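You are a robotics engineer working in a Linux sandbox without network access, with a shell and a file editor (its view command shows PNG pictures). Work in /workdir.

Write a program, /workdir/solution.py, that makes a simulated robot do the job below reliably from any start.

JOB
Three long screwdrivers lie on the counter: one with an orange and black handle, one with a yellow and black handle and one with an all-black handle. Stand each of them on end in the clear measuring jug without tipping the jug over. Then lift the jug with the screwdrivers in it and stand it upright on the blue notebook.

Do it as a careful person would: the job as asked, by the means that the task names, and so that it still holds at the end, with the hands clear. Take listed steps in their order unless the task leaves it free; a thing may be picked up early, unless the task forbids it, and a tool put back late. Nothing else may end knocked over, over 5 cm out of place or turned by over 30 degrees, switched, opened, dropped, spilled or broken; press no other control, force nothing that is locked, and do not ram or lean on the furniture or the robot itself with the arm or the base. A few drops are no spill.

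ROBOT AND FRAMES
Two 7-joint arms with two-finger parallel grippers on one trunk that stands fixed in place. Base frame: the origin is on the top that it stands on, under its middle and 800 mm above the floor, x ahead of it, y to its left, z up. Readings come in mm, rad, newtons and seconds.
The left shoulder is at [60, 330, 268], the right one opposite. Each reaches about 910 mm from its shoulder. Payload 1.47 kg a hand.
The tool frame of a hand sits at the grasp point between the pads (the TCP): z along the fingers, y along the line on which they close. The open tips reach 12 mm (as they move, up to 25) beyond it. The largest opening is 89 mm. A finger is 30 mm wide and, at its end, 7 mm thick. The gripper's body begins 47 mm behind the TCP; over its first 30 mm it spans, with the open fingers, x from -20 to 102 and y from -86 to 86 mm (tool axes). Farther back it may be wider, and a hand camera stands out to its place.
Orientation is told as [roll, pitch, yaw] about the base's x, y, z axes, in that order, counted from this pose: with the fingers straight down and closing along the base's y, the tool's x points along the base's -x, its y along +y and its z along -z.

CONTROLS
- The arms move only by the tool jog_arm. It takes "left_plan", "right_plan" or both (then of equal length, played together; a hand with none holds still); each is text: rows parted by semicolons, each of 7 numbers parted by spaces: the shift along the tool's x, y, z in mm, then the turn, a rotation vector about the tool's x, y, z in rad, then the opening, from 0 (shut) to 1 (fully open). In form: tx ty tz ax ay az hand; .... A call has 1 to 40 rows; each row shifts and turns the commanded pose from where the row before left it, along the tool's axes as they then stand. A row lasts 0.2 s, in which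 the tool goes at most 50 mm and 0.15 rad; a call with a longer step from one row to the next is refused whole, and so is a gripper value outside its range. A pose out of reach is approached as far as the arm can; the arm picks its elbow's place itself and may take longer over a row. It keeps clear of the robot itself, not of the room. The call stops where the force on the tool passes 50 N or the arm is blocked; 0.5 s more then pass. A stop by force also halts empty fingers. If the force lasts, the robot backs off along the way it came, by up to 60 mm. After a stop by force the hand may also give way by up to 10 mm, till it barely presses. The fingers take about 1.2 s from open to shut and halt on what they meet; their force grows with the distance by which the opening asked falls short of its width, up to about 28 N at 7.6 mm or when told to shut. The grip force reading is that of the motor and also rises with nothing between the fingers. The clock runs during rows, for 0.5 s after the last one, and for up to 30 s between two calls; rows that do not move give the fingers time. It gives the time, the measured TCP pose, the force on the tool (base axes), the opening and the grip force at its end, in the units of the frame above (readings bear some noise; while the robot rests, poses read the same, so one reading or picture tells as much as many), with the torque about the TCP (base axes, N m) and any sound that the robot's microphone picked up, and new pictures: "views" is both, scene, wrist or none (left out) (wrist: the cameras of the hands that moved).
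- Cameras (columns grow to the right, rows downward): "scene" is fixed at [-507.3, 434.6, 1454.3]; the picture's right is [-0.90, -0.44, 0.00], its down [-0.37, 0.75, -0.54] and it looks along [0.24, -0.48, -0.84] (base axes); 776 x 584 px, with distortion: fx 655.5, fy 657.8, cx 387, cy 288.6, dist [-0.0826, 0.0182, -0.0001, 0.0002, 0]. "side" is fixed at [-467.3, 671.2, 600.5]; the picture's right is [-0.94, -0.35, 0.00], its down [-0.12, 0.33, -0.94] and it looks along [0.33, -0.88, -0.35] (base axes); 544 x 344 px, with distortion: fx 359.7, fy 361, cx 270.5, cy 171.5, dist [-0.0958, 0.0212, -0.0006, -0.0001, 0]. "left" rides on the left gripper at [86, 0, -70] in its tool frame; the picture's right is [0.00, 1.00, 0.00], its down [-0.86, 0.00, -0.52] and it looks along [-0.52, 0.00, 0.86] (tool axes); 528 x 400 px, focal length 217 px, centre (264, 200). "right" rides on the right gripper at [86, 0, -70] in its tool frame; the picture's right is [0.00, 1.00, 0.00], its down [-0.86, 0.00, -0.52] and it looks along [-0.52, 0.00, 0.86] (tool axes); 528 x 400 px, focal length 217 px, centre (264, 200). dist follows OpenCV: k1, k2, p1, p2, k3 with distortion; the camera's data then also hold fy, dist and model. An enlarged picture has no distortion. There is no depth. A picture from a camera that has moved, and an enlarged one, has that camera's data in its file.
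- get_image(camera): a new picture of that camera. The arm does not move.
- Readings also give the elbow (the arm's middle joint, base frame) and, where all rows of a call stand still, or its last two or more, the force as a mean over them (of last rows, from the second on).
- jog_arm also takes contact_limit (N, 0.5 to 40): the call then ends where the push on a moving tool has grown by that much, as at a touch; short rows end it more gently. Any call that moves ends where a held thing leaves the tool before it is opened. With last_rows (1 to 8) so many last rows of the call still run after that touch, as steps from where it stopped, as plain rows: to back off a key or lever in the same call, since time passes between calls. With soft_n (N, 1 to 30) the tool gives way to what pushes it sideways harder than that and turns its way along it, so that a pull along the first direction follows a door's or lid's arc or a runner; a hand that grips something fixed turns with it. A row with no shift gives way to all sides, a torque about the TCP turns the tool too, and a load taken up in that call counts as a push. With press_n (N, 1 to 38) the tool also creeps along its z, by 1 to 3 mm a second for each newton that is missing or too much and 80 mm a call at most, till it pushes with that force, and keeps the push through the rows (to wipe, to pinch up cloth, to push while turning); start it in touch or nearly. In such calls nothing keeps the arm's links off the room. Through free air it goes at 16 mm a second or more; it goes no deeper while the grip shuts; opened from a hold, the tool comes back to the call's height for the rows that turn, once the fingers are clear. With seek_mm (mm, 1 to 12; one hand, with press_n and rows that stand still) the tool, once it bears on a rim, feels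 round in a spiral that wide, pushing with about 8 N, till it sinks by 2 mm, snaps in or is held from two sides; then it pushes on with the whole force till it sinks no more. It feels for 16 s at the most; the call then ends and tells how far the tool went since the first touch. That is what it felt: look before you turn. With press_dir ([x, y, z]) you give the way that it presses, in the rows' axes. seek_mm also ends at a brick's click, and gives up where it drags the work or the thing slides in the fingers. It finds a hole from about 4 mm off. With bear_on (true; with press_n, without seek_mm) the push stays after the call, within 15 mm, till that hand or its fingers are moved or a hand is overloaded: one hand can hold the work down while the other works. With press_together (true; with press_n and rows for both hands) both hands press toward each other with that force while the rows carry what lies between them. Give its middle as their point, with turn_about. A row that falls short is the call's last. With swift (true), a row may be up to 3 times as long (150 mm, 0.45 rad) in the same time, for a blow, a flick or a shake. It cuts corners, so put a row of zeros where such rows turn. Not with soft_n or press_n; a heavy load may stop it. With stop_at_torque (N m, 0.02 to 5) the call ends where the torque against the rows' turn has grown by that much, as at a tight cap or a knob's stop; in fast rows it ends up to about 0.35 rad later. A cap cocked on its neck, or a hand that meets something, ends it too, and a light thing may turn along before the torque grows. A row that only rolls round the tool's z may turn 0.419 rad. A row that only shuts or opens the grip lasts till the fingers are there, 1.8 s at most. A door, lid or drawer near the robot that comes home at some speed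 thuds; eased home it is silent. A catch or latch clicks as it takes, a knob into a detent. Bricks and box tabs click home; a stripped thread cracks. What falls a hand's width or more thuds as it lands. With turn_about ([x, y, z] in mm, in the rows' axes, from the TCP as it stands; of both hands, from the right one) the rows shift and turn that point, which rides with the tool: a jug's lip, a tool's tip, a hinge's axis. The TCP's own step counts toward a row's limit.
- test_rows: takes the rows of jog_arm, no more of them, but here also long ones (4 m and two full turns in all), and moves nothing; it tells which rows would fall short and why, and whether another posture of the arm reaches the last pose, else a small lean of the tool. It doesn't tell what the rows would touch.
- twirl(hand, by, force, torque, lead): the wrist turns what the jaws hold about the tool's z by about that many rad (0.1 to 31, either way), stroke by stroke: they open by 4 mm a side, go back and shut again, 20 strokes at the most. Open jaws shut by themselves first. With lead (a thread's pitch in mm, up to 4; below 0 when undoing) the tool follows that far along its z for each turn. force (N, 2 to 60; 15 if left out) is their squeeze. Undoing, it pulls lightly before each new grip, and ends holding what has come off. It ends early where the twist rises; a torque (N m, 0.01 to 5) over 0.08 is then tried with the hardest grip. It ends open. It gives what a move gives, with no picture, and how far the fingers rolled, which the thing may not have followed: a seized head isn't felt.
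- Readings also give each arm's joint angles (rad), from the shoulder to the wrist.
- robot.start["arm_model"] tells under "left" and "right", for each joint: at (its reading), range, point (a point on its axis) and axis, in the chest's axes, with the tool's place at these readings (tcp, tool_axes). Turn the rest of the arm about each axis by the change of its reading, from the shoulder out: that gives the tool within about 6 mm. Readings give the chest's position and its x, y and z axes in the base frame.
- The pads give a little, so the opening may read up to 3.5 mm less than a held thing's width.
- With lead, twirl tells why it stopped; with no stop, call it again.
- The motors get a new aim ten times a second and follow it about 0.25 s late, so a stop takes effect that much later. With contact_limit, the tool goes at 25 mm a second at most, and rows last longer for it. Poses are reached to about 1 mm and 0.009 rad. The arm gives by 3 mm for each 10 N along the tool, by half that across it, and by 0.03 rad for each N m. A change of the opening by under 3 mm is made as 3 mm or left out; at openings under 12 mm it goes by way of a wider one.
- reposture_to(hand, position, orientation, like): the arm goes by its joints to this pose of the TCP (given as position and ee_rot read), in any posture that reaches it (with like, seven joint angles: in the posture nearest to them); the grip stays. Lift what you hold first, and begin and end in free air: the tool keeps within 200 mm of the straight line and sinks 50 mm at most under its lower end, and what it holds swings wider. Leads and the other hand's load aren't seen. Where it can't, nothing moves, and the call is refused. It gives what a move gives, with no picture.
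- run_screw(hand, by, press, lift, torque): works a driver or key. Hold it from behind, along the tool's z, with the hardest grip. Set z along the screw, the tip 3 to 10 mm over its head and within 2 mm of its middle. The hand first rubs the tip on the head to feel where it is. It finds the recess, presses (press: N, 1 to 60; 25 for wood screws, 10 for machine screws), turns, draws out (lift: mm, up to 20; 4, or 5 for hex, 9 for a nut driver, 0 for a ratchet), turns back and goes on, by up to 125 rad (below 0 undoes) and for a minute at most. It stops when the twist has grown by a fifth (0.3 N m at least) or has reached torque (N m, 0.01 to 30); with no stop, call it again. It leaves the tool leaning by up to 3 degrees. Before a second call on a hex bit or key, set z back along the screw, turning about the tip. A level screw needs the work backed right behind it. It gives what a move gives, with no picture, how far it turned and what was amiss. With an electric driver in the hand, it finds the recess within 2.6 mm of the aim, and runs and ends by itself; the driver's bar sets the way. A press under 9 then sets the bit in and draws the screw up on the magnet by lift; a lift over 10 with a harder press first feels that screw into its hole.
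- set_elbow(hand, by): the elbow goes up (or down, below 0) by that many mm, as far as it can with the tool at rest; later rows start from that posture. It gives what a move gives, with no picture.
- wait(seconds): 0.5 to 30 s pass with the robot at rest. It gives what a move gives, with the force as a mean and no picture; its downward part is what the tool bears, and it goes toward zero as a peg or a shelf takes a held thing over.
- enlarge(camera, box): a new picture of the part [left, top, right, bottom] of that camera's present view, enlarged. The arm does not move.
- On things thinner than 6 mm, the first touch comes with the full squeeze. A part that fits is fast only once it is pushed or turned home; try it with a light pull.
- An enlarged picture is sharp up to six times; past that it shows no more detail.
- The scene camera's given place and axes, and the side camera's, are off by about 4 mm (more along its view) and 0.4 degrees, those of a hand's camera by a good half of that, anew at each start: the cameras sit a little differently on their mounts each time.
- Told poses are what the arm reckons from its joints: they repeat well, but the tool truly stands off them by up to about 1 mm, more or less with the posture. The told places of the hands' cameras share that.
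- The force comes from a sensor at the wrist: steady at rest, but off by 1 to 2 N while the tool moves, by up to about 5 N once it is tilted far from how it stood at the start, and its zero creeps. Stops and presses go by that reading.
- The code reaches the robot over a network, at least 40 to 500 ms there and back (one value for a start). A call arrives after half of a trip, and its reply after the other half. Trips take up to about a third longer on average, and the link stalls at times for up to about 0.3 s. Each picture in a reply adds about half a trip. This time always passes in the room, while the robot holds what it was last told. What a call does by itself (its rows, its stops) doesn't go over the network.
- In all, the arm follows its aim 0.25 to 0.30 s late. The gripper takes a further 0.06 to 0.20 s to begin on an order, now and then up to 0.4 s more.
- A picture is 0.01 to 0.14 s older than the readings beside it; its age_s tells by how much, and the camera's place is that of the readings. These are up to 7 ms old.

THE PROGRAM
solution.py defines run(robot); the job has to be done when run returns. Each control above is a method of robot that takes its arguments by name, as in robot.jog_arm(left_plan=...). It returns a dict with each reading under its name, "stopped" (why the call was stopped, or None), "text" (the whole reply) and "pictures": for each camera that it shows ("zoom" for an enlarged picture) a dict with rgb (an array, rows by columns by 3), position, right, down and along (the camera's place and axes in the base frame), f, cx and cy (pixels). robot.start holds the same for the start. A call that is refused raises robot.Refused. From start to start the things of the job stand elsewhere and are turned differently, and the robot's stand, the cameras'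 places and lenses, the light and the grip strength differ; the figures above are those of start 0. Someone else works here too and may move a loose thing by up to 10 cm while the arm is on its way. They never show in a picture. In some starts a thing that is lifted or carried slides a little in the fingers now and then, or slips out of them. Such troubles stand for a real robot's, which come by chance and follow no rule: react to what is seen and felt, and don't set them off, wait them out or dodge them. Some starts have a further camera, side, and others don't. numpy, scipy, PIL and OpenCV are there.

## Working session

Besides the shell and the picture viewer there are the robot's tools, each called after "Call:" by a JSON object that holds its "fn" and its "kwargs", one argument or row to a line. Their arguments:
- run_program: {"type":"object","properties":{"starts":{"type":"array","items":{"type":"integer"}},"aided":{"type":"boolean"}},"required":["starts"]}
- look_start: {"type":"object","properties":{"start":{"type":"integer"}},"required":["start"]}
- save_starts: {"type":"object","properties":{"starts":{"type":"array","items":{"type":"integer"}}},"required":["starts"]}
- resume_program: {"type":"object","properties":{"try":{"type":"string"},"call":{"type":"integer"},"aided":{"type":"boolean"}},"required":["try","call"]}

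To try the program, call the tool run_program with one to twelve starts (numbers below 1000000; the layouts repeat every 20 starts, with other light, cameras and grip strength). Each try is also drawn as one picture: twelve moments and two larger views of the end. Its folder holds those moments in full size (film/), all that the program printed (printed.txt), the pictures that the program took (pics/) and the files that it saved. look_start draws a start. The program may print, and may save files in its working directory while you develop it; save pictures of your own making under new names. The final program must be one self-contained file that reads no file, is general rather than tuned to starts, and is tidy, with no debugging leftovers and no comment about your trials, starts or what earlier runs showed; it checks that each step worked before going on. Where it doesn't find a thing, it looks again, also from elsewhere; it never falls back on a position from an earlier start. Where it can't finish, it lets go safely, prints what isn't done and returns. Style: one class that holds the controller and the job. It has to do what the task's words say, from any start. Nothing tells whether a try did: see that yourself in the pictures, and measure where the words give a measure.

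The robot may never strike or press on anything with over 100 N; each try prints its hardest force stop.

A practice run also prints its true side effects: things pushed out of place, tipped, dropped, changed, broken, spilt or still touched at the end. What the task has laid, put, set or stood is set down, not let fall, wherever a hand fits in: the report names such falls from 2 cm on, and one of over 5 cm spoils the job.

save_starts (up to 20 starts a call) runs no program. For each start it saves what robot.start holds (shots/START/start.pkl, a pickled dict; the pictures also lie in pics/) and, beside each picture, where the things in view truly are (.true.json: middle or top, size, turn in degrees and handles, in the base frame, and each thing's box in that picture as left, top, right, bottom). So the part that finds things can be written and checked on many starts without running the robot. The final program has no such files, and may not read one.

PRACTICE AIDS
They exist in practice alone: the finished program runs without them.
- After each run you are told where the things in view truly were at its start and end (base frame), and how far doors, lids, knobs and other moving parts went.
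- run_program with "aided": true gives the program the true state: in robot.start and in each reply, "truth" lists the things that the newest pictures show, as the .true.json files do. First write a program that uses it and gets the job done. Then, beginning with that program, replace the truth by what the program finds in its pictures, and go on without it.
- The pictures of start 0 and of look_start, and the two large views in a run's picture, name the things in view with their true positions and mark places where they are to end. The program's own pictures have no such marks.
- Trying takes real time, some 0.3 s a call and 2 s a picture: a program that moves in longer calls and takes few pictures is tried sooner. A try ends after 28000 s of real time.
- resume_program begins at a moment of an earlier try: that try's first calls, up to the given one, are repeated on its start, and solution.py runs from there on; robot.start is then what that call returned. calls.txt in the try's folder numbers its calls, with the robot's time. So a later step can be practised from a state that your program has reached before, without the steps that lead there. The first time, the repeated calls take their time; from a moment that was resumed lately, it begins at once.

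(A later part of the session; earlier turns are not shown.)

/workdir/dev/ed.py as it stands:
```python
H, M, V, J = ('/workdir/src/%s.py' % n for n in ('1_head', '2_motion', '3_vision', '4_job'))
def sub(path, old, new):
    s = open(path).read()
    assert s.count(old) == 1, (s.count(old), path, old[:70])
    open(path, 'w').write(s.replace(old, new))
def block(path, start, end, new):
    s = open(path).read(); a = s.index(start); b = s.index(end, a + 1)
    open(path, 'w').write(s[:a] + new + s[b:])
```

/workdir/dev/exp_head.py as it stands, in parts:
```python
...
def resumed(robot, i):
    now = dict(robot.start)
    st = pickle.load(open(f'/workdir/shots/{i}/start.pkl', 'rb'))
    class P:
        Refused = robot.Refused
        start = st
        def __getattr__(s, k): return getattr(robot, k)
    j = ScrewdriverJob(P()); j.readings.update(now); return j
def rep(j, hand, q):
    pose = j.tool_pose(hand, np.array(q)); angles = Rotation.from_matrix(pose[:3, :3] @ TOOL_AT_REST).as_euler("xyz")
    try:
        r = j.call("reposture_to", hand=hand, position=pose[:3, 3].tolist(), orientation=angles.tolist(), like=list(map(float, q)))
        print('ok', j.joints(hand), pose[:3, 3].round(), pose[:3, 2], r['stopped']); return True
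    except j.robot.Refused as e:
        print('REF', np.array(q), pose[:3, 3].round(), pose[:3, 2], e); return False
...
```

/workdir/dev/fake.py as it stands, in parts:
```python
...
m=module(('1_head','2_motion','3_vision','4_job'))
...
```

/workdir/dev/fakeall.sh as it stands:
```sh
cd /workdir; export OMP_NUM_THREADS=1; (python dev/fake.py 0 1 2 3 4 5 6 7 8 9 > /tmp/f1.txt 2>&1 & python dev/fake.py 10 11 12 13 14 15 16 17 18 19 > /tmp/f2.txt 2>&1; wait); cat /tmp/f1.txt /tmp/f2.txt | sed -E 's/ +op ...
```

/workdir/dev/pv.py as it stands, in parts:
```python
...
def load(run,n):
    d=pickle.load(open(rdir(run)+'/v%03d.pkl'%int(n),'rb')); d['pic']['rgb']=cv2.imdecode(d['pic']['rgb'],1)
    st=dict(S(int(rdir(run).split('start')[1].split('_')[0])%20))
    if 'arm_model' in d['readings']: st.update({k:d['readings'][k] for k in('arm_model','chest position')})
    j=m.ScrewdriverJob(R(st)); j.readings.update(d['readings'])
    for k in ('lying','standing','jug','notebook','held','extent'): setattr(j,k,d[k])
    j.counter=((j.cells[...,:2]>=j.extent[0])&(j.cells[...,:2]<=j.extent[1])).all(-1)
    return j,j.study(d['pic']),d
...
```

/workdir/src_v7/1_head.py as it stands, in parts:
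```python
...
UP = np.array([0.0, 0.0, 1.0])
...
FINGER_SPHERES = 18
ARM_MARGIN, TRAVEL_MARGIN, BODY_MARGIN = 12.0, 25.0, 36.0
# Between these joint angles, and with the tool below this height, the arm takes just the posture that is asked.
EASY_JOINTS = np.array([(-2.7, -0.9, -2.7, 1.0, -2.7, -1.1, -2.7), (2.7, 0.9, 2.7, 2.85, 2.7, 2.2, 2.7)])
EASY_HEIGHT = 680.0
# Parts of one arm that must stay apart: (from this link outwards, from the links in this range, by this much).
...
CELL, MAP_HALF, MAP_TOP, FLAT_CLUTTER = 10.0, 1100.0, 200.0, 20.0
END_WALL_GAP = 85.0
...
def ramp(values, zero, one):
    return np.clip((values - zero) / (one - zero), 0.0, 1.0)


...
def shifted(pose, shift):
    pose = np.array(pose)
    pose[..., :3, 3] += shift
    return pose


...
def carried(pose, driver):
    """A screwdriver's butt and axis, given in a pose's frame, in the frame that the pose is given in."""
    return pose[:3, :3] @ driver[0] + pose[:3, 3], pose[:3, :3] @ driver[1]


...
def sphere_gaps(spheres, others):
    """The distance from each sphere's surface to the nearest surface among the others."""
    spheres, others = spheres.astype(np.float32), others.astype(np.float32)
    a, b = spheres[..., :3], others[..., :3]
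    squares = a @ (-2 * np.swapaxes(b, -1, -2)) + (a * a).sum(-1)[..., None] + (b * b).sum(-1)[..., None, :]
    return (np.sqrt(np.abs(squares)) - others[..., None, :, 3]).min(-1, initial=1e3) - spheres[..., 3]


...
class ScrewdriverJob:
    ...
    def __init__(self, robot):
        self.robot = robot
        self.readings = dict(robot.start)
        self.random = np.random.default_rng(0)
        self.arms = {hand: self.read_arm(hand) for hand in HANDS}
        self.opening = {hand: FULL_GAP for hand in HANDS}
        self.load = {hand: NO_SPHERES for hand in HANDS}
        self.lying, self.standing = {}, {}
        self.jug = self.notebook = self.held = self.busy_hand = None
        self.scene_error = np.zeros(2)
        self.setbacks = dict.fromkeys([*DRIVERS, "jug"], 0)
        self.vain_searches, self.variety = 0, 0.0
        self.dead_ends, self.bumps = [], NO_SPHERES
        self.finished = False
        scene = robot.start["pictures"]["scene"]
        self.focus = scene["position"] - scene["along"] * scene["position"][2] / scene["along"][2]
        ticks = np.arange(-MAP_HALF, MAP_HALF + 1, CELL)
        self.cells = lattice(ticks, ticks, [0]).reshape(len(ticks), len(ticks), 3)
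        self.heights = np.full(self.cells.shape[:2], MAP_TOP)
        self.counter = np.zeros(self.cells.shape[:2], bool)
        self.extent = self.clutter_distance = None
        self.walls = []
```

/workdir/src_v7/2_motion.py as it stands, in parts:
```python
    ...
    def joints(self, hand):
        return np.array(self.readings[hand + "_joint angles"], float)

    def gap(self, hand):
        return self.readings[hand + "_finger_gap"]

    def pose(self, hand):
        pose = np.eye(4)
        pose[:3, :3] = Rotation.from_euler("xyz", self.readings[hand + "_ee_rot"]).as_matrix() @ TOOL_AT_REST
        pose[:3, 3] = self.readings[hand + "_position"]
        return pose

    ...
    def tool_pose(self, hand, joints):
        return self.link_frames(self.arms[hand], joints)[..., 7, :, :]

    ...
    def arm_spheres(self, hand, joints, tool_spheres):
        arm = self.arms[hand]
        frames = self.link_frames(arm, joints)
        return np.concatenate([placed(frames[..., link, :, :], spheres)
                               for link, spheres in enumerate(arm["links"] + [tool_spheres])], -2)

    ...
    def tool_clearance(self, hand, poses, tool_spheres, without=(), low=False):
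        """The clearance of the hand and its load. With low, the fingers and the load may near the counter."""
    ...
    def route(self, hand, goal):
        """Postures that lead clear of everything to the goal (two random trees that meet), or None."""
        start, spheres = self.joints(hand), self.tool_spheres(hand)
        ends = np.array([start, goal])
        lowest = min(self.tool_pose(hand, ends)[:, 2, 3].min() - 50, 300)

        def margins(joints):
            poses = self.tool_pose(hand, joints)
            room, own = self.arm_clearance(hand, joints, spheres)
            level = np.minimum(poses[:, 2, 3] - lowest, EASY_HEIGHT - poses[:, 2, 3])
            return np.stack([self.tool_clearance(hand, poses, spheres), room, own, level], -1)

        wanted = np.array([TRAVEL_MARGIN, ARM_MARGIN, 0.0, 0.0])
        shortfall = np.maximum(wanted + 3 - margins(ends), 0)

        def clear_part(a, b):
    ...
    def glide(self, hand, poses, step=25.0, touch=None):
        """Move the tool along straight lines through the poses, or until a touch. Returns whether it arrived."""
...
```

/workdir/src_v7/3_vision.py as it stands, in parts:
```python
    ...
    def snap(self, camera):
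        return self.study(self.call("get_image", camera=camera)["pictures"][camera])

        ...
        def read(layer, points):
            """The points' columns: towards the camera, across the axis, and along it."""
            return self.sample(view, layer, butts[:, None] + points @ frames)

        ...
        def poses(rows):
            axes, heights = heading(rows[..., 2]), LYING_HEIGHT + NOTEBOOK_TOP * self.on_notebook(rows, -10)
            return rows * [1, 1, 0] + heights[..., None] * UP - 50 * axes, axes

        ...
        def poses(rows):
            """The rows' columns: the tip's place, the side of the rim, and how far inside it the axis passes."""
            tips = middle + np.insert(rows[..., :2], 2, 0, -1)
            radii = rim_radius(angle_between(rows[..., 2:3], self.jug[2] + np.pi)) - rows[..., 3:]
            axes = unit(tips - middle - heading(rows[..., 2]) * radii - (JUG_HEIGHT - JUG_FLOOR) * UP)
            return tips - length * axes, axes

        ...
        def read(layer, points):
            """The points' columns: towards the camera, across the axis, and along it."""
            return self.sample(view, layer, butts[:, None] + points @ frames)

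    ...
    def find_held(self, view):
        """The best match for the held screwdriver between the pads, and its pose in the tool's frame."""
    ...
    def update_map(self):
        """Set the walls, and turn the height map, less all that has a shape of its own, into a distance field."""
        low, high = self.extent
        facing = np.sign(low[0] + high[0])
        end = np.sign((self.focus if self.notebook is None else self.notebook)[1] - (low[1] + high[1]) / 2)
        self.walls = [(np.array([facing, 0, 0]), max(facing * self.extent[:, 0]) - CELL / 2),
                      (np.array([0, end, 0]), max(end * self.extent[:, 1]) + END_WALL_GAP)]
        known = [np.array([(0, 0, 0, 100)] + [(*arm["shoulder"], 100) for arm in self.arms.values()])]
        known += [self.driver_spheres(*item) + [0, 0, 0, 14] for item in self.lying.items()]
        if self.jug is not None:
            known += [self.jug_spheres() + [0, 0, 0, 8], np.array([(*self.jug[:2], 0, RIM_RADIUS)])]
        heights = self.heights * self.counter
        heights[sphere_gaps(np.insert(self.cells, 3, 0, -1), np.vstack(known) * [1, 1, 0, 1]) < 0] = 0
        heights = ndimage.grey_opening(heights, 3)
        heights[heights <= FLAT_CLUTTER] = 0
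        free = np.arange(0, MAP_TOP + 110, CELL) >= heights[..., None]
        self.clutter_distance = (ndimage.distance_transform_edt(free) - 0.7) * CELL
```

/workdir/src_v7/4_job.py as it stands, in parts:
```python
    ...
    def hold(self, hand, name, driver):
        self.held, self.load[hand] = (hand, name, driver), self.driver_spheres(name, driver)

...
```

```bash
cd /workdir && sed -n 30,42p runs/020_start54/calls.txt | cut -c1-300; grep -H "left the tool\|slipped out\|thud" runs/0*/log.txt | grep -v SETBACK | sed 's/runs\///; s/log.txt://; s/T \[[^]]*\]//; s/stopped (.* hand): the held thing left the tool; the commanded pose is now the measured one/LEFT/' | cut -c1-190
```

```text
30 60.8 s get_image
31 62.4 s jog_arm
32 65.7 s jog_arm
33 67.3 s jog_arm
34 69.6 s jog_arm
35 69.8 s get_image
36 71.2 s wait
37 75.4 s reposture_to
38 76.8 s reposture_to
39 78.6 s jog_arm
40 80.2 s jog_arm
41 83.3 s reposture_to
42 83.5 s get_image
013_start26/90 jog r pick_up/glide [ 378. -375.  119.] gap 0.0 F [-0.3, -0.2, 0.2]   rows 8 lim None STOP stopped in row 8 (right hand): the held thing left the tool; the commanded pose is n
013_start27/80 rep l bring_over_jug/stride [297. 518. 146.] gap 0.0 F [-1.2, 1.7, -2.0]   dq 0.44 STOP LEFT
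013_start27/97 jog l pick_up/glide [290. 493. 108.] gap 0.0 F [0.1, -0.8, 0.1]   rows 8 lim None STOP stopped in row 8 (left hand): the held thing left the tool; the commanded pose is now th
017_start29/17 rep l stand_in_jug/bring_over_jug [405. 477. 149.] gap 0.0 F [-1.9, 0.7, -0.3]   dq 1.11 STOP LEFT
017_start29/34 jog l pick_up/glide [436. 541. 116.] gap 0.9 F [-1.5, 0.5, -0.2]   rows 8 lim None STOP stopped in row 8 (left hand): the held thing left the tool; the commanded pose is now t
017_start29/112 jog l pick_up/glide [450. 550. 107.] gap 0.0 F [-1.5, 0.8, -0.4]   rows 8 lim None STOP stopped in row 8 (left hand): the held thing left the tool; the commanded pose is now 
017_start29/177 rep l bring_over_jug/lay_down [336. 521. 117.] gap 0.0 F [-0.3, 1.0, -0.4]   dq 0.01 STOP LEFT
017_start29/214 jog l pick_up/glide [271. 534. 109.] gap 0.0 F [0.4, 1.7, -1.0]   rows 8 lim None STOP stopped in row 8 (left hand): the held thing left the tool; the commanded pose is now t
017_start37/103 rep l bring_over_jug/lay_down [ 78. 713. 116.] gap 0.0 F [-0.2, 0.1, -0.2]   dq 2.02 STOP LEFT
017_start37/123 rep l bring_over_jug/lay_down [240. 672. 120.] gap 0.0 F [-0.6, 0.6, -0.5]   dq 0.17 STOP LEFT
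017_start37/204 jog l lower/glide [328. 466.  61.] gap 0.0 F [0.0, 0.5, -0.2]   rows 20 lim 2 STOP stopped in row 1 (left hand): the held thing left the tool; the commanded pose is now the m
018_start26/37 jog l glide/glide [ 155. -129.   82.] gap 0.0 F [-0.2, -0.4, -0.1]   rows 8 lim None STOP stopped in row 5 (left hand): the held thing left the tool; the commanded pose is now
018_start26/87 jog l glide/glide [ 369. -324.  103.] gap 0.0 F [-0.1, 0.1, -0.2]   rows 9 lim None STOP stopped in row 8 (left hand): the held thing left the tool; the commanded pose is now 
018_start28/102 jog l glide/glide [210. 123.  87.] gap 0.0 F [-0.1, -0.2, -0.1]   rows 8 lim None STOP stopped in row 5 (left hand): the held thing left the tool; the commanded pose is now t
018_start30/51 jog l glide/glide [ 82. 111.  90.] gap 0.0 F [-0.1, 0.6, 0.2]   rows 8 lim None STOP stopped in row 6 (left hand): the held thing left the tool; the commanded pose is now the 
018_start30/66 jog l glide/glide [301. 279.  97.] gap 0.0 F [0.0, -0.2, 0.5]   rows 8 lim None STOP stopped in row 7 (left hand): the held thing left the tool; the commanded pose is now the 
018_start30/87 rep l stand_in_jug/bring_over_jug [144.  89. 146.] gap 0.0 F [0.0, 0.4, 0.5]   dq 1.08 STOP LEFT
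018_start30/107 jog l glide/glide [ 64. 133.  95.] gap 0.0 F [0.1, -0.1, 0.2]   rows 9 lim None STOP stopped in row 7 (left hand): the held thing left the tool; the commanded pose is now the
018_start30/189 jog r glide/glide [226. 152.  79.] gap 0.0 F [0.0, 0.0, 0.0]   rows 8 lim None STOP stopped in row 5 (right hand): the held thing left the tool; the commanded pose is now the
019_start41/125 rep r stand_in_jug/bring_over_jug [-326. -440.  175.] gap 0.0 F [-0.4, 1.8, 0.4]   dq 0.22 STOP LEFT
019_start41/174 jog r pick_up/glide [-317. -732.   94.] gap 7.0 F [0.0, 0.0, -0.4]   rows 8 lim None STOP stopped in row 7 (right hand): the held thing left the tool; the commanded pose is n
019_start43/51 rep l bring_over_jug/lay_down [109. 550. 121.] gap 0.0 F [0.0, -0.1, -0.4]   dq 0.00 STOP LEFT
019_start44/98 rep l stand_in_jug/bring_over_jug [391. 246. 181.] gap 2.0 F [-0.3, 0.2, 0.4]   dq 0.68 STOP LEFT
019_start47/112 rep l stand_in_jug/bring_over_jug [363.  90. 142.] gap 0.0 F [0.2, 1.0, 0.8]   dq 1.32 STOP LEFT
019_start49/52 rep l stand_in_jug/bring_over_jug [406. 352. 192.] gap 0.0 F [0.8, -1.9, 1.3]   dq 0.79 STOP LEFT
020_start54/38 rep l stand_in_jug/bring_over_jug [292. 700. 385.] gap 0.0 F [8.2, -5.5, -3.9]   dq 0.45 STOP LEFT ('heard', 'thud')
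020_start54/39 jog l let_go/set_opening [285. 705. 388.] gap 59.5 F [0.1, 0.1, 0.0]   rows 1 lim None  ('heard', 'thud')
020_start54/141 jog l pick_up/glide [352. 176.  94.] gap 0.0 F [-0.2, -0.5, 0.8]   rows 8 lim None STOP stopped in row 6 (left hand): the held thing left the tool; the commanded pose is now 
020_start55/87 rep l stand_in_jug/bring_over_jug [392. 524. 439.] gap 0.0 F [0.3, -6.4, 0.8]   dq 0.37 STOP LEFT ('heard', 'thud')
```

```bash
cd /workdir && sed -n 82,90p runs/020_start55/calls.txt; sed -n 103,125p runs/020_start55/log.txt | cut -c1-200; ls runs/020_start55/*.pkl | tr '\n' ' ' | sed 's/runs.020_start55.//g'; cat dev/exp_head.py; cat dev/replay.py
```

```text
82 179.2 s jog_arm
83 181.5 s jog_arm
84 181.7 s get_image
85 183.0 s wait
86 187.2 s reposture_to
87 188.9 s reposture_to
88 190.7 s jog_arm
89 192.0 s jog_arm
90 194.2 s reposture_to
85 wait [-0.6, 1.2, -1.3] [-0.11, -0.01, -0.04] [0.1, 0.7, -0.2] [-0.11, 0.02, 0.0]
   held 85 0.69 flip +1 slant 62 tip change 3 along 3
   plan bring_over_jug 40 [2.4, 2.5, 2.6]
86 rep l stand_in_jug/bring_over_jug [184. 659. 340.] gap 33.7 F [-1.4, 0.3, -1.0] T [-0.01, -0.15, -0.12]  dq 0.01 
87 rep l stand_in_jug/bring_over_jug [392. 524. 439.] gap 0.0 F [0.3, -6.4, 0.8] T [0.29, -0.04, 0.03]  dq 0.37 STOP stopped (left hand): the held thing left the tool; the commanded pose is now the me
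   DEVIATES [-0.68, -0.81, 0.75, 2.41, -0.72, 0.79, -1.55] [-0.67, -0.77, 0.38, 2.4, -0.64, 0.97, -1.7]
SETBACK RuntimeError('stopped (left hand): the held thing left the tool; the commanded pose is now the measured one')
TASK handle_driver black 87
88 jog l let_go/set_opening [385. 534. 437.] gap 59.6 F [-2.2, 0.9, -0.1] T [-0.06, -0.18, -0.27]  rows 1 lim None 
89 jog l take_hand/set_opening [385. 534. 437.] gap 88.9 F [-2.4, 1.0, -0.2] T [-0.06, -0.2, -0.3]  rows 1 lim None 
   plan look_at 40 [0.5, 0.6, 0.6]
90 rep l inspect/look_at [457. 431. 312.] gap 88.9 F [-0.2, 0.8, -0.1] T [-0.12, -0.02, -0.02]  dq 0.02 
   survey 92 ['black', 'jug', 'notebook']   nb None [735, 875]
   jug 93 inspect_jug 0.79 [0. 0.] 
   standing 93 0.65  side 141 lean 18 tip [ 4. -1.]
   standing 93 0.52  side 54 lean 9 tip [12. 17.]
   standing 93 0.20  side -118 lean 6 tip [  4. -41.]
   jug 94 jug_in_scene 0.55 [-2. -6.] 
   in jug ['yellow', 'orange']
   plan look_at 34 [0.6, 0.7, 0.7]
95 rep l inspect/look_at [441. 674. 257.] gap 88.9 F [-1.0, 0.5, -0.3] T [-0.06, -0.15, -0.03]  dq 0.14 
   survey 97 ['black', 'notebook']   nb None [735, 875]
   plan pick_up 28 [1.5, 1.6, 1.6]
v002.pkl v003.pkl v004.pkl v005.pkl v007.pkl v008.pkl v013.pkl v018.pkl v022.pkl v024.pkl v029.pkl v033.pkl v034.pkl v035.pkl v036.pkl v041.pkl v042.pkl v045.pkl v050.pkl v055.pkl v057.pkl v062.pkl v066.pkl v067.pkl v068.pkl v069.pkl v073.pkl v074.pkl v079.pkl v084.pkl v091.pkl v092.pkl v093.pkl v094.pkl v096.pkl v097.pkl v101.pkl v106.pkl v110.pkl v112.pkl v117.pkl v122.pkl v123.pkl v124.pkl v125.pkl v128.pkl v129.pkl v131.pkl v132.pkl v133.pkl v134.pkl v138.pkl v145.pkl v154.pkl v155.pkl v156.pkl v157.pkl 
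import pickle
np.set_printoptions(precision=2, suppress=True, linewidth=200)
def resumed(robot, i):
    now = dict(robot.start)
    st = pickle.load(open(f'/workdir/shots/{i}/start.pkl', 'rb'))
    class P:
        Refused = robot.Refused
        start = st
        def __getattr__(s, k): return getattr(robot, k)
    j = ScrewdriverJob(P()); j.readings.update(now); return j
def rep(j, hand, q):
    pose = j.tool_pose(hand, np.array(q)); angles = Rotation.from_matrix(pose[:3, :3] @ TOOL_AT_REST).as_euler("xyz")
    try:
        r = j.call("reposture_to", hand=hand, position=pose[:3, 3].tolist(), orientation=angles.tolist(), like=list(map(float, q)))
        print('ok', j.joints(hand), pose[:3, 3].round(), pose[:3, 2], r['stopped']); return True
    except j.robot.Refused as e:
        print('REF', np.array(q), pose[:3, 3].round(), pose[:3, 2], e); return False
def test(j, hand, pose):
    P = j.pose(hand); d = np.linalg.inv(P) @ pose
    row = [*d[:3, 3], *Rotation.from_matrix(d[:3, :3]).as_rotvec(), j.opening[hand] / 89]
    r = j.robot.test_rows(**{hand + '_plan': ' '.join('%.4f' % v for v in row)}); print('test:', r['text'][:700], [k for k in r if k not in ('text',)])
"""rebuild the map from saved views of a run, up to call n"""
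from ev import *
def replay(run,upto):
    j,v,d=load(run,upto); st=j.robot.start; j0=m.ScrewdriverJob(R(st))
    for c in('left','right','scene'): j.carve(j0.study(st['pictures'][c]))
    for f in sorted(glob.glob(rdir(run)+'/v*.pkl')):
        n=int(f[-7:-4]); x=meta(f)
        if n<=upto and x['why'][-1] in('look_at','inspect'): j.carve(load(run,n)[1])
    j.update_map(); return j,v,d
```

```bash
cd /workdir && cp solution.py my/sol020.py && cat src/1_head.py src/2_motion.py src/3_vision.py src/4_job.py dev/exp_head.py > solution.py && cat >> solution.py <<'E'
def run(robot):
    j=resumed(robot,15); h='left'; q0=j.joints(h); q1=np.array([-0.68,-0.81,0.75,2.41,-0.72,0.79,-1.55]); print(q0,j.gap(h),j.readings['clock'])
    j.opening[h]=0.
    d=pickle.load(open('/workdir/runs/020_start55/v084.pkl','rb')); j.hold(*d['held'])
    v=j.snap(h); sc,f=j.find_held(v); print(sc,f,d['held']); j.hold(h,'black',f)
    for s in np.linspace(0,1,9):
        q=q0+s*(q1-q0); P=j.tool_pose(h,q); b,a=carried(P,f); sp=j.arm_spheres(h,q,j.load[h]); n=len(j.load[h])
        print(s,P[:3,3].round(),(b+229*a).round(),sphere_gaps(sp[-n:],sp[:j.arms[h]['first'][6]]).min())
    rep(j,h,q1); print(j.gap(h),j.readings['clock'],j.readings['text'][:400]); v=j.snap(h); print(j.find_held(v))
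E
```

```text
(no output)
```

Call:
{"fn": "resume_program", "kwargs": {
  "try": "020_start55",
  "call": 86
}}

```text
start 55: the program ran to its end; ended at 191 s after 3 calls; force stops 0; side effects: none; picture: runs/021_start55/film.png
truly, at the start (base frame, mm): cross screwdriver middle [289.0, 209.0, 15.0], turned -154.0 degrees; measuring jug middle [520.0, 405.0, 73.0], turned -90.0 degrees; flat screwdriver middle [320.0, 453.0, 15.0], turned -80.0 degrees; nut driver middle [96.0, 494.0, 15.0], turned -36.0 degrees; notebook middle [557.0, 637.0, 7.0], turned 30.0 degrees; 60 watt test bulb middle [480.0, 100.0, 96.0], turned -180.0 degrees; shut inverter's cover screw middle [210.0, -190.0, 146.0], turned -90.0 degrees; counter test board fuse middle [610.0, 162.0, 70.0], turned -90.0 degrees; test lamp's white plug middle [211.0, 39.0, 19.0], turned -35.0 degrees; pen middle [660.0, 430.0, 5.0], turned -10.0 degrees; shut inverter power switch middle [171.0, -230.0, 109.0], turned to -11.0 degrees (shut -11.0, open 11.0); test lamp cord middle [190.0, 98.0, 24.0]
truly, at the end (base frame, mm): cross screwdriver middle [498.0, 437.0, 99.0], turned -44.0 degrees; measuring jug middle [520.0, 405.0, 73.0], turned -90.0 degrees; flat screwdriver middle [541.0, 447.0, 111.0], turned -117.0 degrees; nut driver middle [472.0, 671.0, 26.0], turned -138.0 degrees; notebook middle [557.0, 637.0, 7.0], turned 30.0 degrees; shut inverter's cover screw middle [439.0, -450.0, 146.0], turned -90.0 degrees; shut inverter's cover middle [324.0, -320.0, 88.0], turned -90.0 degrees; shut inverter's cover screw middle [439.0, -190.0, 146.0], turned -90.0 degrees; shut inverter fuse cap middle [479.0, -420.0, 83.0], turned -90.0 degrees; shut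 inverter's cover screw middle [210.0, -190.0, 146.0], turned -90.0 degrees; shut inverter middle [340.0, -320.0, 76.0], turned -90.0 degrees; shut inverter's red lead middle [444.0, -468.0, 9.0]; red wing nut middle [270.0, -692.0, 229.0], turned -90.0 degrees; shut inverter's mains cord middle [533.0, -235.0, 10.0]; shut inverter's black lead middle [468.0, -484.0, 9.0]
truly, parts that move: shut inverter power switch turns from -11 (shut) to 11 (open) degrees: -11 at the start, -11 to -11 on the way, -11 at the end; left counter socket switch turns from -11 (shut) to 11 (open) degrees: -11 at the start, -11 to -11 on the way, -11 at the end
[-0.73 -0.85 -0.23  2.55 -0.59  1.05 -1.8 ] 33.7 187.2
0.6957856285949107 (array([-33.4 ,   0.  ,   3.36]), array([0.89, 0.  , 0.45])) ('left', 'black', (array([-35.32,   0.  ,   0.17]), array([0.88, 0.  , 0.47])))
0.0 [184. 660. 340.] [261. 587. 169.] 215.8935
0.125 [223. 648. 367.] [291. 590. 187.] 215.70059
0.25 [264. 630. 391.] [324. 585. 204.] 215.51031
0.375 [306. 604. 412.] [359. 573. 220.] 215.32275
0.5 [347. 570. 427.] [396. 553. 232.] 215.13861
0.625 [386. 530. 438.] [432. 525. 241.] 214.95724
0.75 [422. 483. 443.] [466. 490. 246.] 214.7792
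0.875 [453. 431. 442.] [497. 447. 246.] 214.60498
1.0 [479. 373. 435.] [522. 398. 240.] 214.4346
ok [-0.68 -0.77  0.38  2.4  -0.63  0.97 -1.7 ] [479. 373. 435.] [ 0.51  0.79 -0.34] stopped (left hand): the held thing left the tool; the commanded pose is now the measured one
0.0 190.8 clock: 190.8
left_position: [391.2, 524.3, 439.1]
left_ee_rot: [-0.306, -0.941, 1.684]
left_wrist_force: [-1.1, -3.9, 1.8]
left_torque: [0.07, -0.11, -0.11]
left_finger_gap: 0.0
left_grip_force: 18.4
left_joint angles: [-0.675, -0.773, 0.38, 2.398, -0.634, 0.969, -1.7]
left_elbow: [-60.1, 208.8, 512.1]
right_position: [390.3, -330.6, 397.4]
right_ee_rot: [-0.003, 0.0, 3.14]
right_wrist_force: [1.1
(np.float64(0.255341337423474), (array([-4.12,  0.  , 13.39]), array([1.  , 0.  , 0.03])))
```

```bash
cd /workdir && cat src/1_head.py src/2_motion.py src/3_vision.py src/4_job.py dev/exp_head.py > solution.py && cat >> solution.py <<'E'
def run(robot):
    j=resumed(robot,15); h='left'; q0=j.joints(h); q1=np.array([-0.68,-0.81,0.75,2.41,-0.72,0.79,-1.55])
    j.opening[h]=0.
    d=pickle.load(open('/workdir/runs/020_start55/v084.pkl','rb')); j.hold(*d['held'])
    for s in np.linspace(0,1,9)[1:]:
        P=j.tool_pose(h,q0+s*(q1-q0)); ok=j.glide(h,[P],step=8)
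        sc,f=j.find_held(j.snap(h)); print(s,ok,j.pose(h)[:3,3].round(),j.gap(h),j.readings['left_wrist_force'],j.readings['clock'],'%.2f'%sc,f)
        if j.gap(h)<10: break
E
```

```text
(no output)
```

Call:
{"fn": "resume_program", "kwargs": {
  "try": "020_start55",
  "call": 86
}}

```text
start 55: the program ran to its end; ended at 193 s after 4 calls; force stops 0; side effects: none; picture: runs/022_start55/film.png
truly, at the start (base frame, mm): cross screwdriver middle [289.0, 209.0, 15.0], turned -154.0 degrees; measuring jug middle [520.0, 405.0, 73.0], turned -90.0 degrees; flat screwdriver middle [320.0, 453.0, 15.0], turned -80.0 degrees; nut driver middle [96.0, 494.0, 15.0], turned -36.0 degrees; notebook middle [557.0, 637.0, 7.0], turned 30.0 degrees; 60 watt test bulb middle [480.0, 100.0, 96.0], turned -180.0 degrees; shut inverter's cover screw middle [210.0, -190.0, 146.0], turned -90.0 degrees; counter test board fuse middle [610.0, 162.0, 70.0], turned -90.0 degrees; test lamp's white plug middle [211.0, 39.0, 19.0], turned -35.0 degrees; pen middle [660.0, 430.0, 5.0], turned -10.0 degrees; shut inverter power switch middle [171.0, -230.0, 109.0], turned to -11.0 degrees (shut -11.0, open 11.0); test lamp cord middle [190.0, 98.0, 24.0]
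truly, at the end (base frame, mm): cross screwdriver middle [498.0, 437.0, 99.0], turned -44.0 degrees; measuring jug middle [520.0, 405.0, 73.0], turned -90.0 degrees; flat screwdriver middle [541.0, 447.0, 111.0], turned -117.0 degrees; nut driver middle [250.0, 729.0, 15.0], turned -70.0 degrees; notebook middle [557.0, 637.0, 7.0], turned 30.0 degrees; shut inverter's cover screw middle [439.0, -450.0, 146.0], turned -90.0 degrees; shut inverter's cover middle [324.0, -320.0, 88.0], turned -90.0 degrees; shut inverter's cover screw middle [439.0, -190.0, 146.0], turned -90.0 degrees; shut inverter fuse cap middle [479.0, -420.0, 83.0], turned -90.0 degrees; shut inverter's cover screw middle [210.0, -190.0, 146.0], turned -90.0 degrees; shut inverter middle [340.0, -320.0, 76.0], turned -90.0 degrees; shut inverter's red lead middle [444.0, -468.0, 9.0]; red wing nut middle [270.0, -692.0, 229.0], turned -90.0 degrees; shut inverter's mains cord middle [533.0, -235.0, 10.0]; shut inverter's black lead middle [468.0, -484.0, 9.0]
truly, parts that move: shut inverter power switch turns from -11 (shut) to 11 (open) degrees: -11 at the start, -11 to -11 on the way, -11 at the end
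0.125 True [223. 648. 366.] 33.7 [-1.5, 0.2, -1.0] 189.4 0.63 (array([-35.05,   0.  ,   4.43]), array([0.91, 0.  , 0.42]))
0.25 False [260. 632. 390.] 0.0 [-1.6, -0.2, 0.0] 193.1 0.29 (array([ 3.48,  0.  , -2.91]), array([0.97, 0.  , 0.23]))
```

```bash
cd /workdir && cat src/1_head.py src/2_motion.py src/3_vision.py src/4_job.py dev/exp_head.py > solution.py && cat >> solution.py <<'E'
def run(robot):
    j=resumed(robot,15); h='left'
    j.opening[h]=0.
    d=pickle.load(open('/workdir/runs/020_start55/v084.pkl','rb')); j.hold(*d['held']); P0=j.pose(h)
    for s in range(1,7):
        ok=j.glide(h,[shifted(P0,np.array([20,-10,-10])*s)],step=8)
        print(s,ok,j.pose(h)[:3,3].round(),j.gap(h),j.readings['left_wrist_force'],j.readings['clock'])
        if j.gap(h)<10: break
E
```

```text
(no output)
```

Call:
{"fn": "resume_program", "kwargs": {
  "try": "020_start55",
  "call": 86
}}

```text
start 55: the program ran to its end; ended at 196 s after 6 calls; force stops 0; side effects: nut driver is still touched; picture: runs/023_start55/film.png
truly, at the start (base frame, mm): cross screwdriver middle [289.0, 209.0, 15.0], turned -154.0 degrees; measuring jug middle [520.0, 405.0, 73.0], turned -90.0 degrees; flat screwdriver middle [320.0, 453.0, 15.0], turned -80.0 degrees; nut driver middle [96.0, 494.0, 15.0], turned -36.0 degrees; notebook middle [557.0, 637.0, 7.0], turned 30.0 degrees; 60 watt test bulb middle [480.0, 100.0, 96.0], turned -180.0 degrees; shut inverter's cover screw middle [210.0, -190.0, 146.0], turned -90.0 degrees; counter test board fuse middle [610.0, 162.0, 70.0], turned -90.0 degrees; test lamp's white plug middle [211.0, 39.0, 19.0], turned -35.0 degrees; pen middle [660.0, 430.0, 5.0], turned -10.0 degrees; shut inverter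 power switch middle [171.0, -230.0, 109.0], turned to -11.0 degrees (shut -11.0, open 11.0); test lamp cord middle [190.0, 98.0, 24.0]
truly, at the end (base frame, mm): cross screwdriver middle [498.0, 437.0, 99.0], turned -44.0 degrees; measuring jug middle [520.0, 405.0, 73.0], turned -90.0 degrees; flat screwdriver middle [541.0, 447.0, 111.0], turned -117.0 degrees; nut driver middle [334.0, 578.0, 201.0], turned -46.0 degrees; notebook middle [557.0, 637.0, 7.0], turned 30.0 degrees; shut inverter's cover screw middle [439.0, -450.0, 146.0], turned -90.0 degrees; shut inverter's cover middle [324.0, -320.0, 88.0], turned -90.0 degrees; shut inverter's cover screw middle [439.0, -190.0, 146.0], turned -90.0 degrees; shut inverter fuse cap middle [479.0, -420.0, 83.0], turned -90.0 degrees; shut inverter's cover screw middle [210.0, -190.0, 146.0], turned -90.0 degrees; shut inverter middle [340.0, -320.0, 76.0], turned -90.0 degrees; shut inverter's red lead middle [444.0, -468.0, 9.0]; red wing nut middle [270.0, -692.0, 229.0], turned -90.0 degrees; shut inverter's mains cord middle [533.0, -235.0, 10.0]; shut inverter's black lead middle [468.0, -484.0, 9.0]
truly, parts that move: shut inverter power switch turns from -11 (shut) to 11 (open) degrees: -11 at the start, -11 to -11 on the way, -11 at the end
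1 True [204. 650. 329.] 33.7 [-1.0, 0.3, -0.9] 188.8
2 True [223. 639. 320.] 33.7 [-1.6, 0.0, -0.9] 190.3
3 True [244. 629. 310.] 33.7 [-1.5, 0.1, -1.2] 191.8
4 True [264. 620. 300.] 33.7 [-1.2, 0.0, -1.1] 193.1
5 True [284. 609. 290.] 33.7 [-1.0, 0.3, -1.1] 194.7
6 True [304. 600. 280.] 33.7 [-1.3, 0.1, -1.2] 196.2
```

```bash
cd /workdir && cp my/sol020.py solution.py; cat dev/fake.py
```

```text
"""kinematic fake robot: truth in place of vision"""
import sys; sys.path.insert(0,'/workdir/dev')
from vt import *
from scipy.spatial.transform import Rotation as Rot
m=module(('1_head','2_motion','3_vision','4_job'))
class Fake:
    class Refused(Exception): pass
    def __init__(s,st): s.start=st; s.n=0; s.len=0
    def out(s,h,q,**k):
        P=s.j.tool_pose(h,q)
        return {h+'_joint angles':q,h+'_position':P[:3,3],h+'_ee_rot':Rot.from_matrix(P[:3,:3]@m.TOOL_AT_REST).as_euler('xyz'),'stopped':None,**k}
    def reposture_to(s,hand,position,like,orientation):
        s.n+=1; s.len+=np.linalg.norm(np.array(like)-s.j.joints(hand)); return s.out(hand,np.array(like))
    def wait(s,seconds): return {h+'_wrist_force':[0,0,-4*(s.j.opening[h]==0)] for h in m.HANDS}
    def jog_arm(s,left_plan=None,right_plan=None,contact_limit=None):
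        h='left' if left_plan else 'right'; rows=np.array([r.split() for r in (left_plan or right_plan).split(';')],float); P=s.j.pose(h); q=s.j.joints(h)
        for r in rows:
            E=np.eye(4); E[:3,3]=r[:3]; E[:3,:3]=Rot.from_rotvec(r[3:6]).as_matrix(); P=P@E
            Q,ok=s.j.solve(h,P[None],q[None],20); q=Q[0]
            if not ok[0]: print('   !! short')
        return s.out(h,q,**{h+'_finger_gap':rows[-1,6]*89 or (31 if len(s.j.standing)<3 else 2)})
class J(m.ScrewdriverJob):
    def snap(s,c): return s.v0
    def inspect(s,hand,thing):
        s.look_at(hand,s.place_of(thing),400 if thing=='jug' else 330)
        # pretend the look carved the surroundings, save the lamp side
        return s.v0
    def inspect_jug(s,hand):
        s.inspect(hand,'jug')
        for n,(b,a) in s.standing.items():
            L=m.DRIVERS[n]['length']; tip=b+L*a; tip[2]=s.jug[3]+3; c=np.r_[s.jug[:2],s.jug[3]+145]; o=m.unit((b-c)*[1,1,0]); a=m.unit(tip-c-44*o); s.standing[n]=(tip-L*a,a)
    def check_jug_in_place(s,h=None): pass
    def fine_aim(s,h,n): return np.zeros(3)
    def measure_held(s): return 0.0
    def notebook_has_moved(s,h): return False
    def lower(s,h,depth,touch):
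        s.glide(h,[m.shifted(s.pose(h),-(depth-(18 if depth==53 else 4))*m.UP)]); return True
    def survey(s,views):
        for v in views: s.carve(v)
        s.v0=dict(views[-1]); s.v0['shine']=s.v0['shine']*0; T=s.T
        s.lying={n:tdriver(T,n) for n in m.DRIVERS}; s.jug=tjug(T); s.notebook=np.r_[T['notebook']['centre'][:2],np.radians(T['notebook']['yaw'])]
        sg=np.sign(s.notebook[0]); oy={6:-400,16:-400,18:-400,10:-200,7:-100,19:-100,9:-50,5:-50,1:-50}.get(s.i,0)
        x,y=s.cells[...,0]*sg,s.cells[...,1]*sg-oy
        s.heights[(y>165)&(x<540)|(y>340)|(y>70)&(x<420)]=0
        s.update_map()
    def insertions(s,*a):
        r=super().insertions(*a); s.ins=r[0]; return r
    def ranked(s,hand,legs,costs,*a,**k):
        s.last=legs,costs; return super().ranked(hand,legs,costs,*a,**k)
    def explain_j(s,hand,c):
        leg=s.last[0][c[1]]; q=c[2][None]; o=[]
        for P in leg:
            q,_=s.solve(hand,P[None],q,20); o.append('%.0f/%.2f/%.0f'%(np.linalg.norm(P[:3,3]-s.arms[hand]['shoulder']),np.linalg.svd(s.jacobian(hand,q)[1],compute_uv=False)[0,-1],s.arm_clearance(hand,q,s.hand_spheres(28))[0][0]))
        w,pc=s.pinches(hand); i=np.abs(w[:,1]-leg[1]).sum((1,2)).argmin()
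        print('      slant J base %.1f pinch %.1f (best %.1f) nb dist %.0f z %s'%(s.last[1][c[1]],pc[i],pc.min(),np.linalg.norm(s.notebook[:2]-s.arms[hand]['shoulder'][:2]),leg[-2][:3,2].round(1)),*o[::2],q.round(1))
    def explain(s,hand,c):
        _,name,held=s.held; leg=s.ins[c[1]]; P=leg[-1]; b,a=m.carried(P,held); f=s.place_of('jug'); home=m.bearing(s.arms[hand]['shoulder']-f); rel=lambda x: round(np.degrees((x-home+np.pi)%(2*np.pi)-np.pi))
        handle,shaft=np.split(s.driver_spheres(name,held),[7]); sp=np.vstack([s.hand_spheres(34),handle])
        print('      %s slant %.0f%+d side %d from %d others %s jugh %d | crowd %.1f fing %.0f clr %.0f out %.0f brush %.0f arm %.1f dist %.0f'%(name[0],np.degrees(np.arccos(held[1][2])),np.sign(held[1][0]),rel(m.bearing(b-f)),rel(m.bearing(-P[:3,2])),[rel(m.bearing(x-f)) for x,_ in s.standing.values()],rel(s.jug[2]),s.crowding(hand,np.arange(24)*np.pi/12)[round(m.bearing(b-f)*12/np.pi)%24],s.tool_clearance(hand,P,s.hand_spheres(60)),s.tool_clearance(hand,leg,sp).min(),s.tool_clearance(hand,s.way_out(P),s.hand_spheres(60)).min(),s.room_gaps(hand,m.placed(leg,shaft),low=True).min(),s.follow(hand,leg[None],c[2][None],sp)[0],np.linalg.norm((f-s.arms[hand]['shoulder'])[:2])))
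    def travel_to_best(s,hand,options):
        t=time.time(); n=s.robot.n; k=super().travel_to_best(hand,options); c=[o for o in options if o[1]==k][0]
        P=s.pose(hand); print('   %-12s %s opts %2d cost %.1f moves %d (%.1fs) at %s z %s x %s q %s'%(sys._getframe(1).f_code.co_name,hand[0],len(options),c[0],s.robot.n-n,time.time()-t,P[:3,3].round(),P[:3,2].round(1),P[:3,0].round(1),c[2].round(1))) if V or sys._getframe(1).f_code.co_name not in('look_at',) else 0
        if X and sys._getframe(1).f_code.co_name=='bring_over_jug': s.explain(hand,c)
        if X and sys._getframe(1).f_code.co_name=='move_jug': s.explain_j(hand,c)
        return k
X='-x' in sys.argv
V='-v' in sys.argv
for i in [int(a) for a in sys.argv[1:] if a[0]!='-']:
    r=Fake(S(i)); j=J(r); r.j=j; j.T=truth(i); j.i=i; t=time.time(); print('start',i); j.run(); print('   time %.0f moves %d len %.0f'%(time.time()-t,r.n,r.len),flush=True)
```

```bash
cd /workdir
python - <<'E'
import re
s=open('/workdir/dev/fake.py').read()
s=s.replace('''        s.n+=1; s.len+=''','''        if s.j.held:
            W=s.j.tool_pose(hand,np.linspace(s.j.joints(hand),like,40))[:,:3,3]; sg=np.sign(s.j.notebook[0]); oy={6:-400,16:-400,18:-400,10:-200,7:-100,19:-100,9:-50,5:-50,1:-50}.get(s.j.i,0)
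            d=np.minimum(800+oy-W[:,1]*sg,W[:,0]*sg+115)[1:]; ds=np.linalg.norm(np.diff(W,axis=0),axis=1); z=W[1:,2]
            s.ex+=[ds.sum(),ds[z>200].sum(),(ds*m.ramp(d/z,.7,.1)).sum()]; s.worst=min(s.worst,(d/z).min()); s.zmax=max(s.zmax,z.max()); s.nh+=1
        s.n+=1; s.len+=''')
s=s.replace("s.n=0; s.len=0","s.n=0; s.len=0; s.ex=np.zeros(3); s.worst=9; s.zmax=0; s.nh=0")
s=s.replace("(time.time()-t,r.n,r.len),flush=True)","(time.time()-t,r.n,r.len),flush=True); print('   EXP',i,*r.ex.round(),'%.2f %.0f'%(r.worst,r.zmax),r.nh,j.extent.ravel())")
open('/workdir/dev/fake.py','w').write(s)
E
timeout 560 bash dev/fakeall.sh > /dev/null; grep -h EXP /tmp/f1.txt /tmp/f2.txt | tee my/exp0.txt | awk '{print; a+=$3;b+=$4;c+=$5;n+=$8} END{print a,b,c,n}'
```

```text
   EXP 0 1495.0 941.0 0.0 0.72 436 6 [-730.   -790.    100.    467.34]
   EXP 1 1520.0 905.0 29.0 0.24 429 8 [-740. -800.   90.  290.]
   EXP 2 1726.0 1257.0 0.0 0.91 478 7 [ -77.22 -607.22  740.    800.  ]
   EXP 3 1657.0 1026.0 0.0 0.69 437 7 [  -8.88 -610.    740.    790.  ]
   EXP 4 1485.0 1042.0 6.0 0.62 416 6 [-100. -610.  740.  800.]
   EXP 5 1671.0 1209.0 7.0 0.62 525 8 [-750. -740.   80.  180.]
   EXP 6 2100.0 1202.0 0.0 0.71 445 9 [ -80. -860.  750.  400.]
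   EXP 7 2136.0 1349.0 333.0 0.18 431 11 [ -90. -660.  750.  690.]
   EXP 8 1876.0 1210.0 74.0 0.53 534 9 [ -80.   -595.06  750.    800.  ]
   EXP 9 1480.0 1075.0 0.0 0.83 429 8 [ -80. -650.  750.  740.]
   EXP 10 1669.0 1172.0 0.0 0.97 540 8 [ -90. -670.  740.  600.]
   EXP 11 1695.0 1130.0 0.0 0.95 439 7 [ -90. -600.  740.  800.]
   EXP 12 1371.0 942.0 31.0 0.55 428 6 [ 140. -610.  750.  790.]
   EXP 13 1654.0 981.0 5.0 0.62 438 10 [-100. -580.  740.  790.]
   EXP 14 1624.0 1186.0 307.0 0.13 435 6 [ -80.  -594.1  750.   790. ]
   EXP 15 1705.0 1150.0 166.0 0.40 435 7 [-110.   -612.66  730.    800.  ]
   EXP 16 1759.0 1234.0 145.0 0.29 441 7 [-120. -845.  740.  400.]
   EXP 17 2346.0 1715.0 275.0 0.30 466 9 [ -94.3 -554.3  740.   790. ]
   EXP 18 1477.0 1066.0 0.0 0.80 435 6 [ -72.38 -870.    750.    390.  ]
   EXP 19 1769.0 1324.0 5.0 0.64 448 8 [ -90. -650.  740.  690.]
34215 23116 1383 153
```

```bash
cd /workdir && cat > /tmp/e2.py <<'E'
import sys; sys.path.insert(0,'/workdir/dev')
from ed import *
sub(H,'''        self.walls = []''','''        self.walls, self.edges = [], []''')
sub(H,'''ARM_MARGIN, TRAVEL_MARGIN, BODY_MARGIN = 12.0, 25.0, 36.0
''','''ARM_MARGIN, TRAVEL_MARGIN, BODY_MARGIN = 12.0, 25.0, 36.0
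# A carried screwdriver keeps this many times its height away from the counter's open edges.
EDGE_SHYNESS = 0.65
''')
sub(V,'''        self.walls = [(np.array([facing, 0, 0]), max(facing * self.extent[:, 0]) - CELL / 2),
                      (np.array([0, end, 0]), max(end * self.extent[:, 1]) + END_WALL_GAP)]
''','''        ahead, aside = np.array([facing, 0, 0]), np.array([0, end, 0])
        back, front, side = (max(self.extent @ normal[:2]) for normal in (ahead, -ahead, aside))
        self.walls = [(ahead, back - CELL / 2), (aside, side + END_WALL_GAP)]
        self.edges = [(-ahead, max(front, 0)), (aside, side)]
''')
sub(V,'''"""Set the walls, and turn the height map, less all that has a shape of its own, into a distance field."""''','''"""Set walls and edges, and turn the height map, less all that has its own shape, into a distance field."""''')
sub(M,'''        lowest = min(self.tool_pose(hand, ends)[:, 2, 3].min() - 50, 300)
''','''        lowest = min(self.tool_pose(hand, ends)[:, 2, 3].min() - 50, 300)
        edges = self.edges if len(self.load[hand]) and self.variety < 1.5 else []
''')
sub(M,'''            level = np.minimum(poses[:, 2, 3] - lowest, EASY_HEIGHT - poses[:, 2, 3])
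            return np.stack([self.tool_clearance(hand, poses, spheres), room, own, level], -1)

        wanted = np.array([TRAVEL_MARGIN, ARM_MARGIN, 0.0, 0.0])
''','''            level = np.minimum(poses[:, 2, 3] - lowest, EASY_HEIGHT - poses[:, 2, 3])
            inland = [offset - poses[:, :3, 3] @ (normal + EDGE_SHYNESS * UP) for normal, offset in edges]
            return np.stack([self.tool_clearance(hand, poses, spheres), room, own, level, *inland], -1)

        wanted = np.r_[TRAVEL_MARGIN, ARM_MARGIN, np.zeros(2 + len(edges))]
''')
E
python /tmp/e2.py; timeout 560 bash dev/fakeall.sh | grep -c Setback; grep -h "Setback" /tmp/f?.txt; grep -h EXP /tmp/f1.txt /tmp/f2.txt | tee my/exp1.txt | awk '{print; a+=$3;b+=$4;c+=$5;n+=$8} END{print a,b,c,n}'; grep -h time /tmp/f?.txt | tr -d '\n'
```

```text
2
Setback: the yellow screwdriver has to be taken anew.
Setback: the yellow screwdriver has to be taken anew.
   EXP 0 1529.0 1088.0 0.0 0.69 435 8 [-730.   -790.    100.    467.34]
   EXP 1 1748.0 1106.0 49.0 0.22 438 9 [-740. -800.   90.  290.]
   EXP 2 1726.0 1257.0 0.0 0.91 478 7 [ -77.22 -607.22  740.    800.  ]
   EXP 3 1970.0 865.0 0.0 0.78 437 10 [  -8.88 -610.    740.    790.  ]
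   EXP 4 1476.0 982.0 0.0 0.72 431 6 [-100. -610.  740.  800.]
   EXP 5 1769.0 1368.0 0.0 0.74 499 6 [-750. -740.   80.  180.]
   EXP 6 1835.0 1307.0 0.0 0.83 498 7 [ -80. -860.  750.  400.]
   EXP 7 2350.0 1492.0 0.0 0.70 464 10 [ -90. -660.  750.  690.]
   EXP 8 2461.0 1933.0 23.0 0.54 662 9 [ -80.   -595.06  750.    800.  ]
   EXP 9 1512.0 1036.0 0.0 0.75 471 8 [ -80. -650.  750.  740.]
   EXP 10 1485.0 953.0 0.0 0.93 421 9 [ -90. -670.  740.  600.]
   EXP 11 1695.0 1130.0 0.0 0.95 439 7 [ -90. -600.  740.  800.]
   EXP 12 1697.0 1206.0 3.0 0.67 460 8 [ 140. -610.  750.  790.]
   EXP 13 1478.0 999.0 0.0 0.80 436 7 [-100. -580.  740.  790.]
   EXP 14 1318.0 953.0 13.0 0.56 432 5 [ -80.  -594.1  750.   790. ]
   EXP 15 1697.0 1071.0 4.0 0.67 438 7 [-110.   -612.66  730.    800.  ]
   EXP 16 1397.0 948.0 0.0 0.72 437 5 [-120. -845.  740.  400.]
   EXP 17 2420.0 1710.0 0.0 0.82 429 10 [ -94.3 -554.3  740.   790. ]
   EXP 18 1460.0 1036.0 0.0 0.80 435 6 [ -72.38 -870.    750.    390.  ]
   EXP 19 1646.0 1255.0 0.0 0.79 497 7 [ -90. -650.  740.  690.]
34669 23695 92 151
   time 10 moves 31 len 42   time 10 moves 26 len 36   time 11 moves 28 len 32   time 14 moves 35 len 49   time 10 moves 29 len 39   time 11 moves 24 len 41   time 10 moves 30 len 40   time 11 moves 37 len 49   time 10 moves 31 len 48   time 11 moves 26 len 40   time 11 moves 29 len 34   time 10 moves 26 len 34   time 12 moves 27 len 34   time 11 moves 26 len 37   time 11 moves 23 len 34   time 11 moves 26 len 36   time 10 moves 25 len 41   time 8 moves 36 len 44   time 9 moves 27 len 36   time 10 moves 27 len 38
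```

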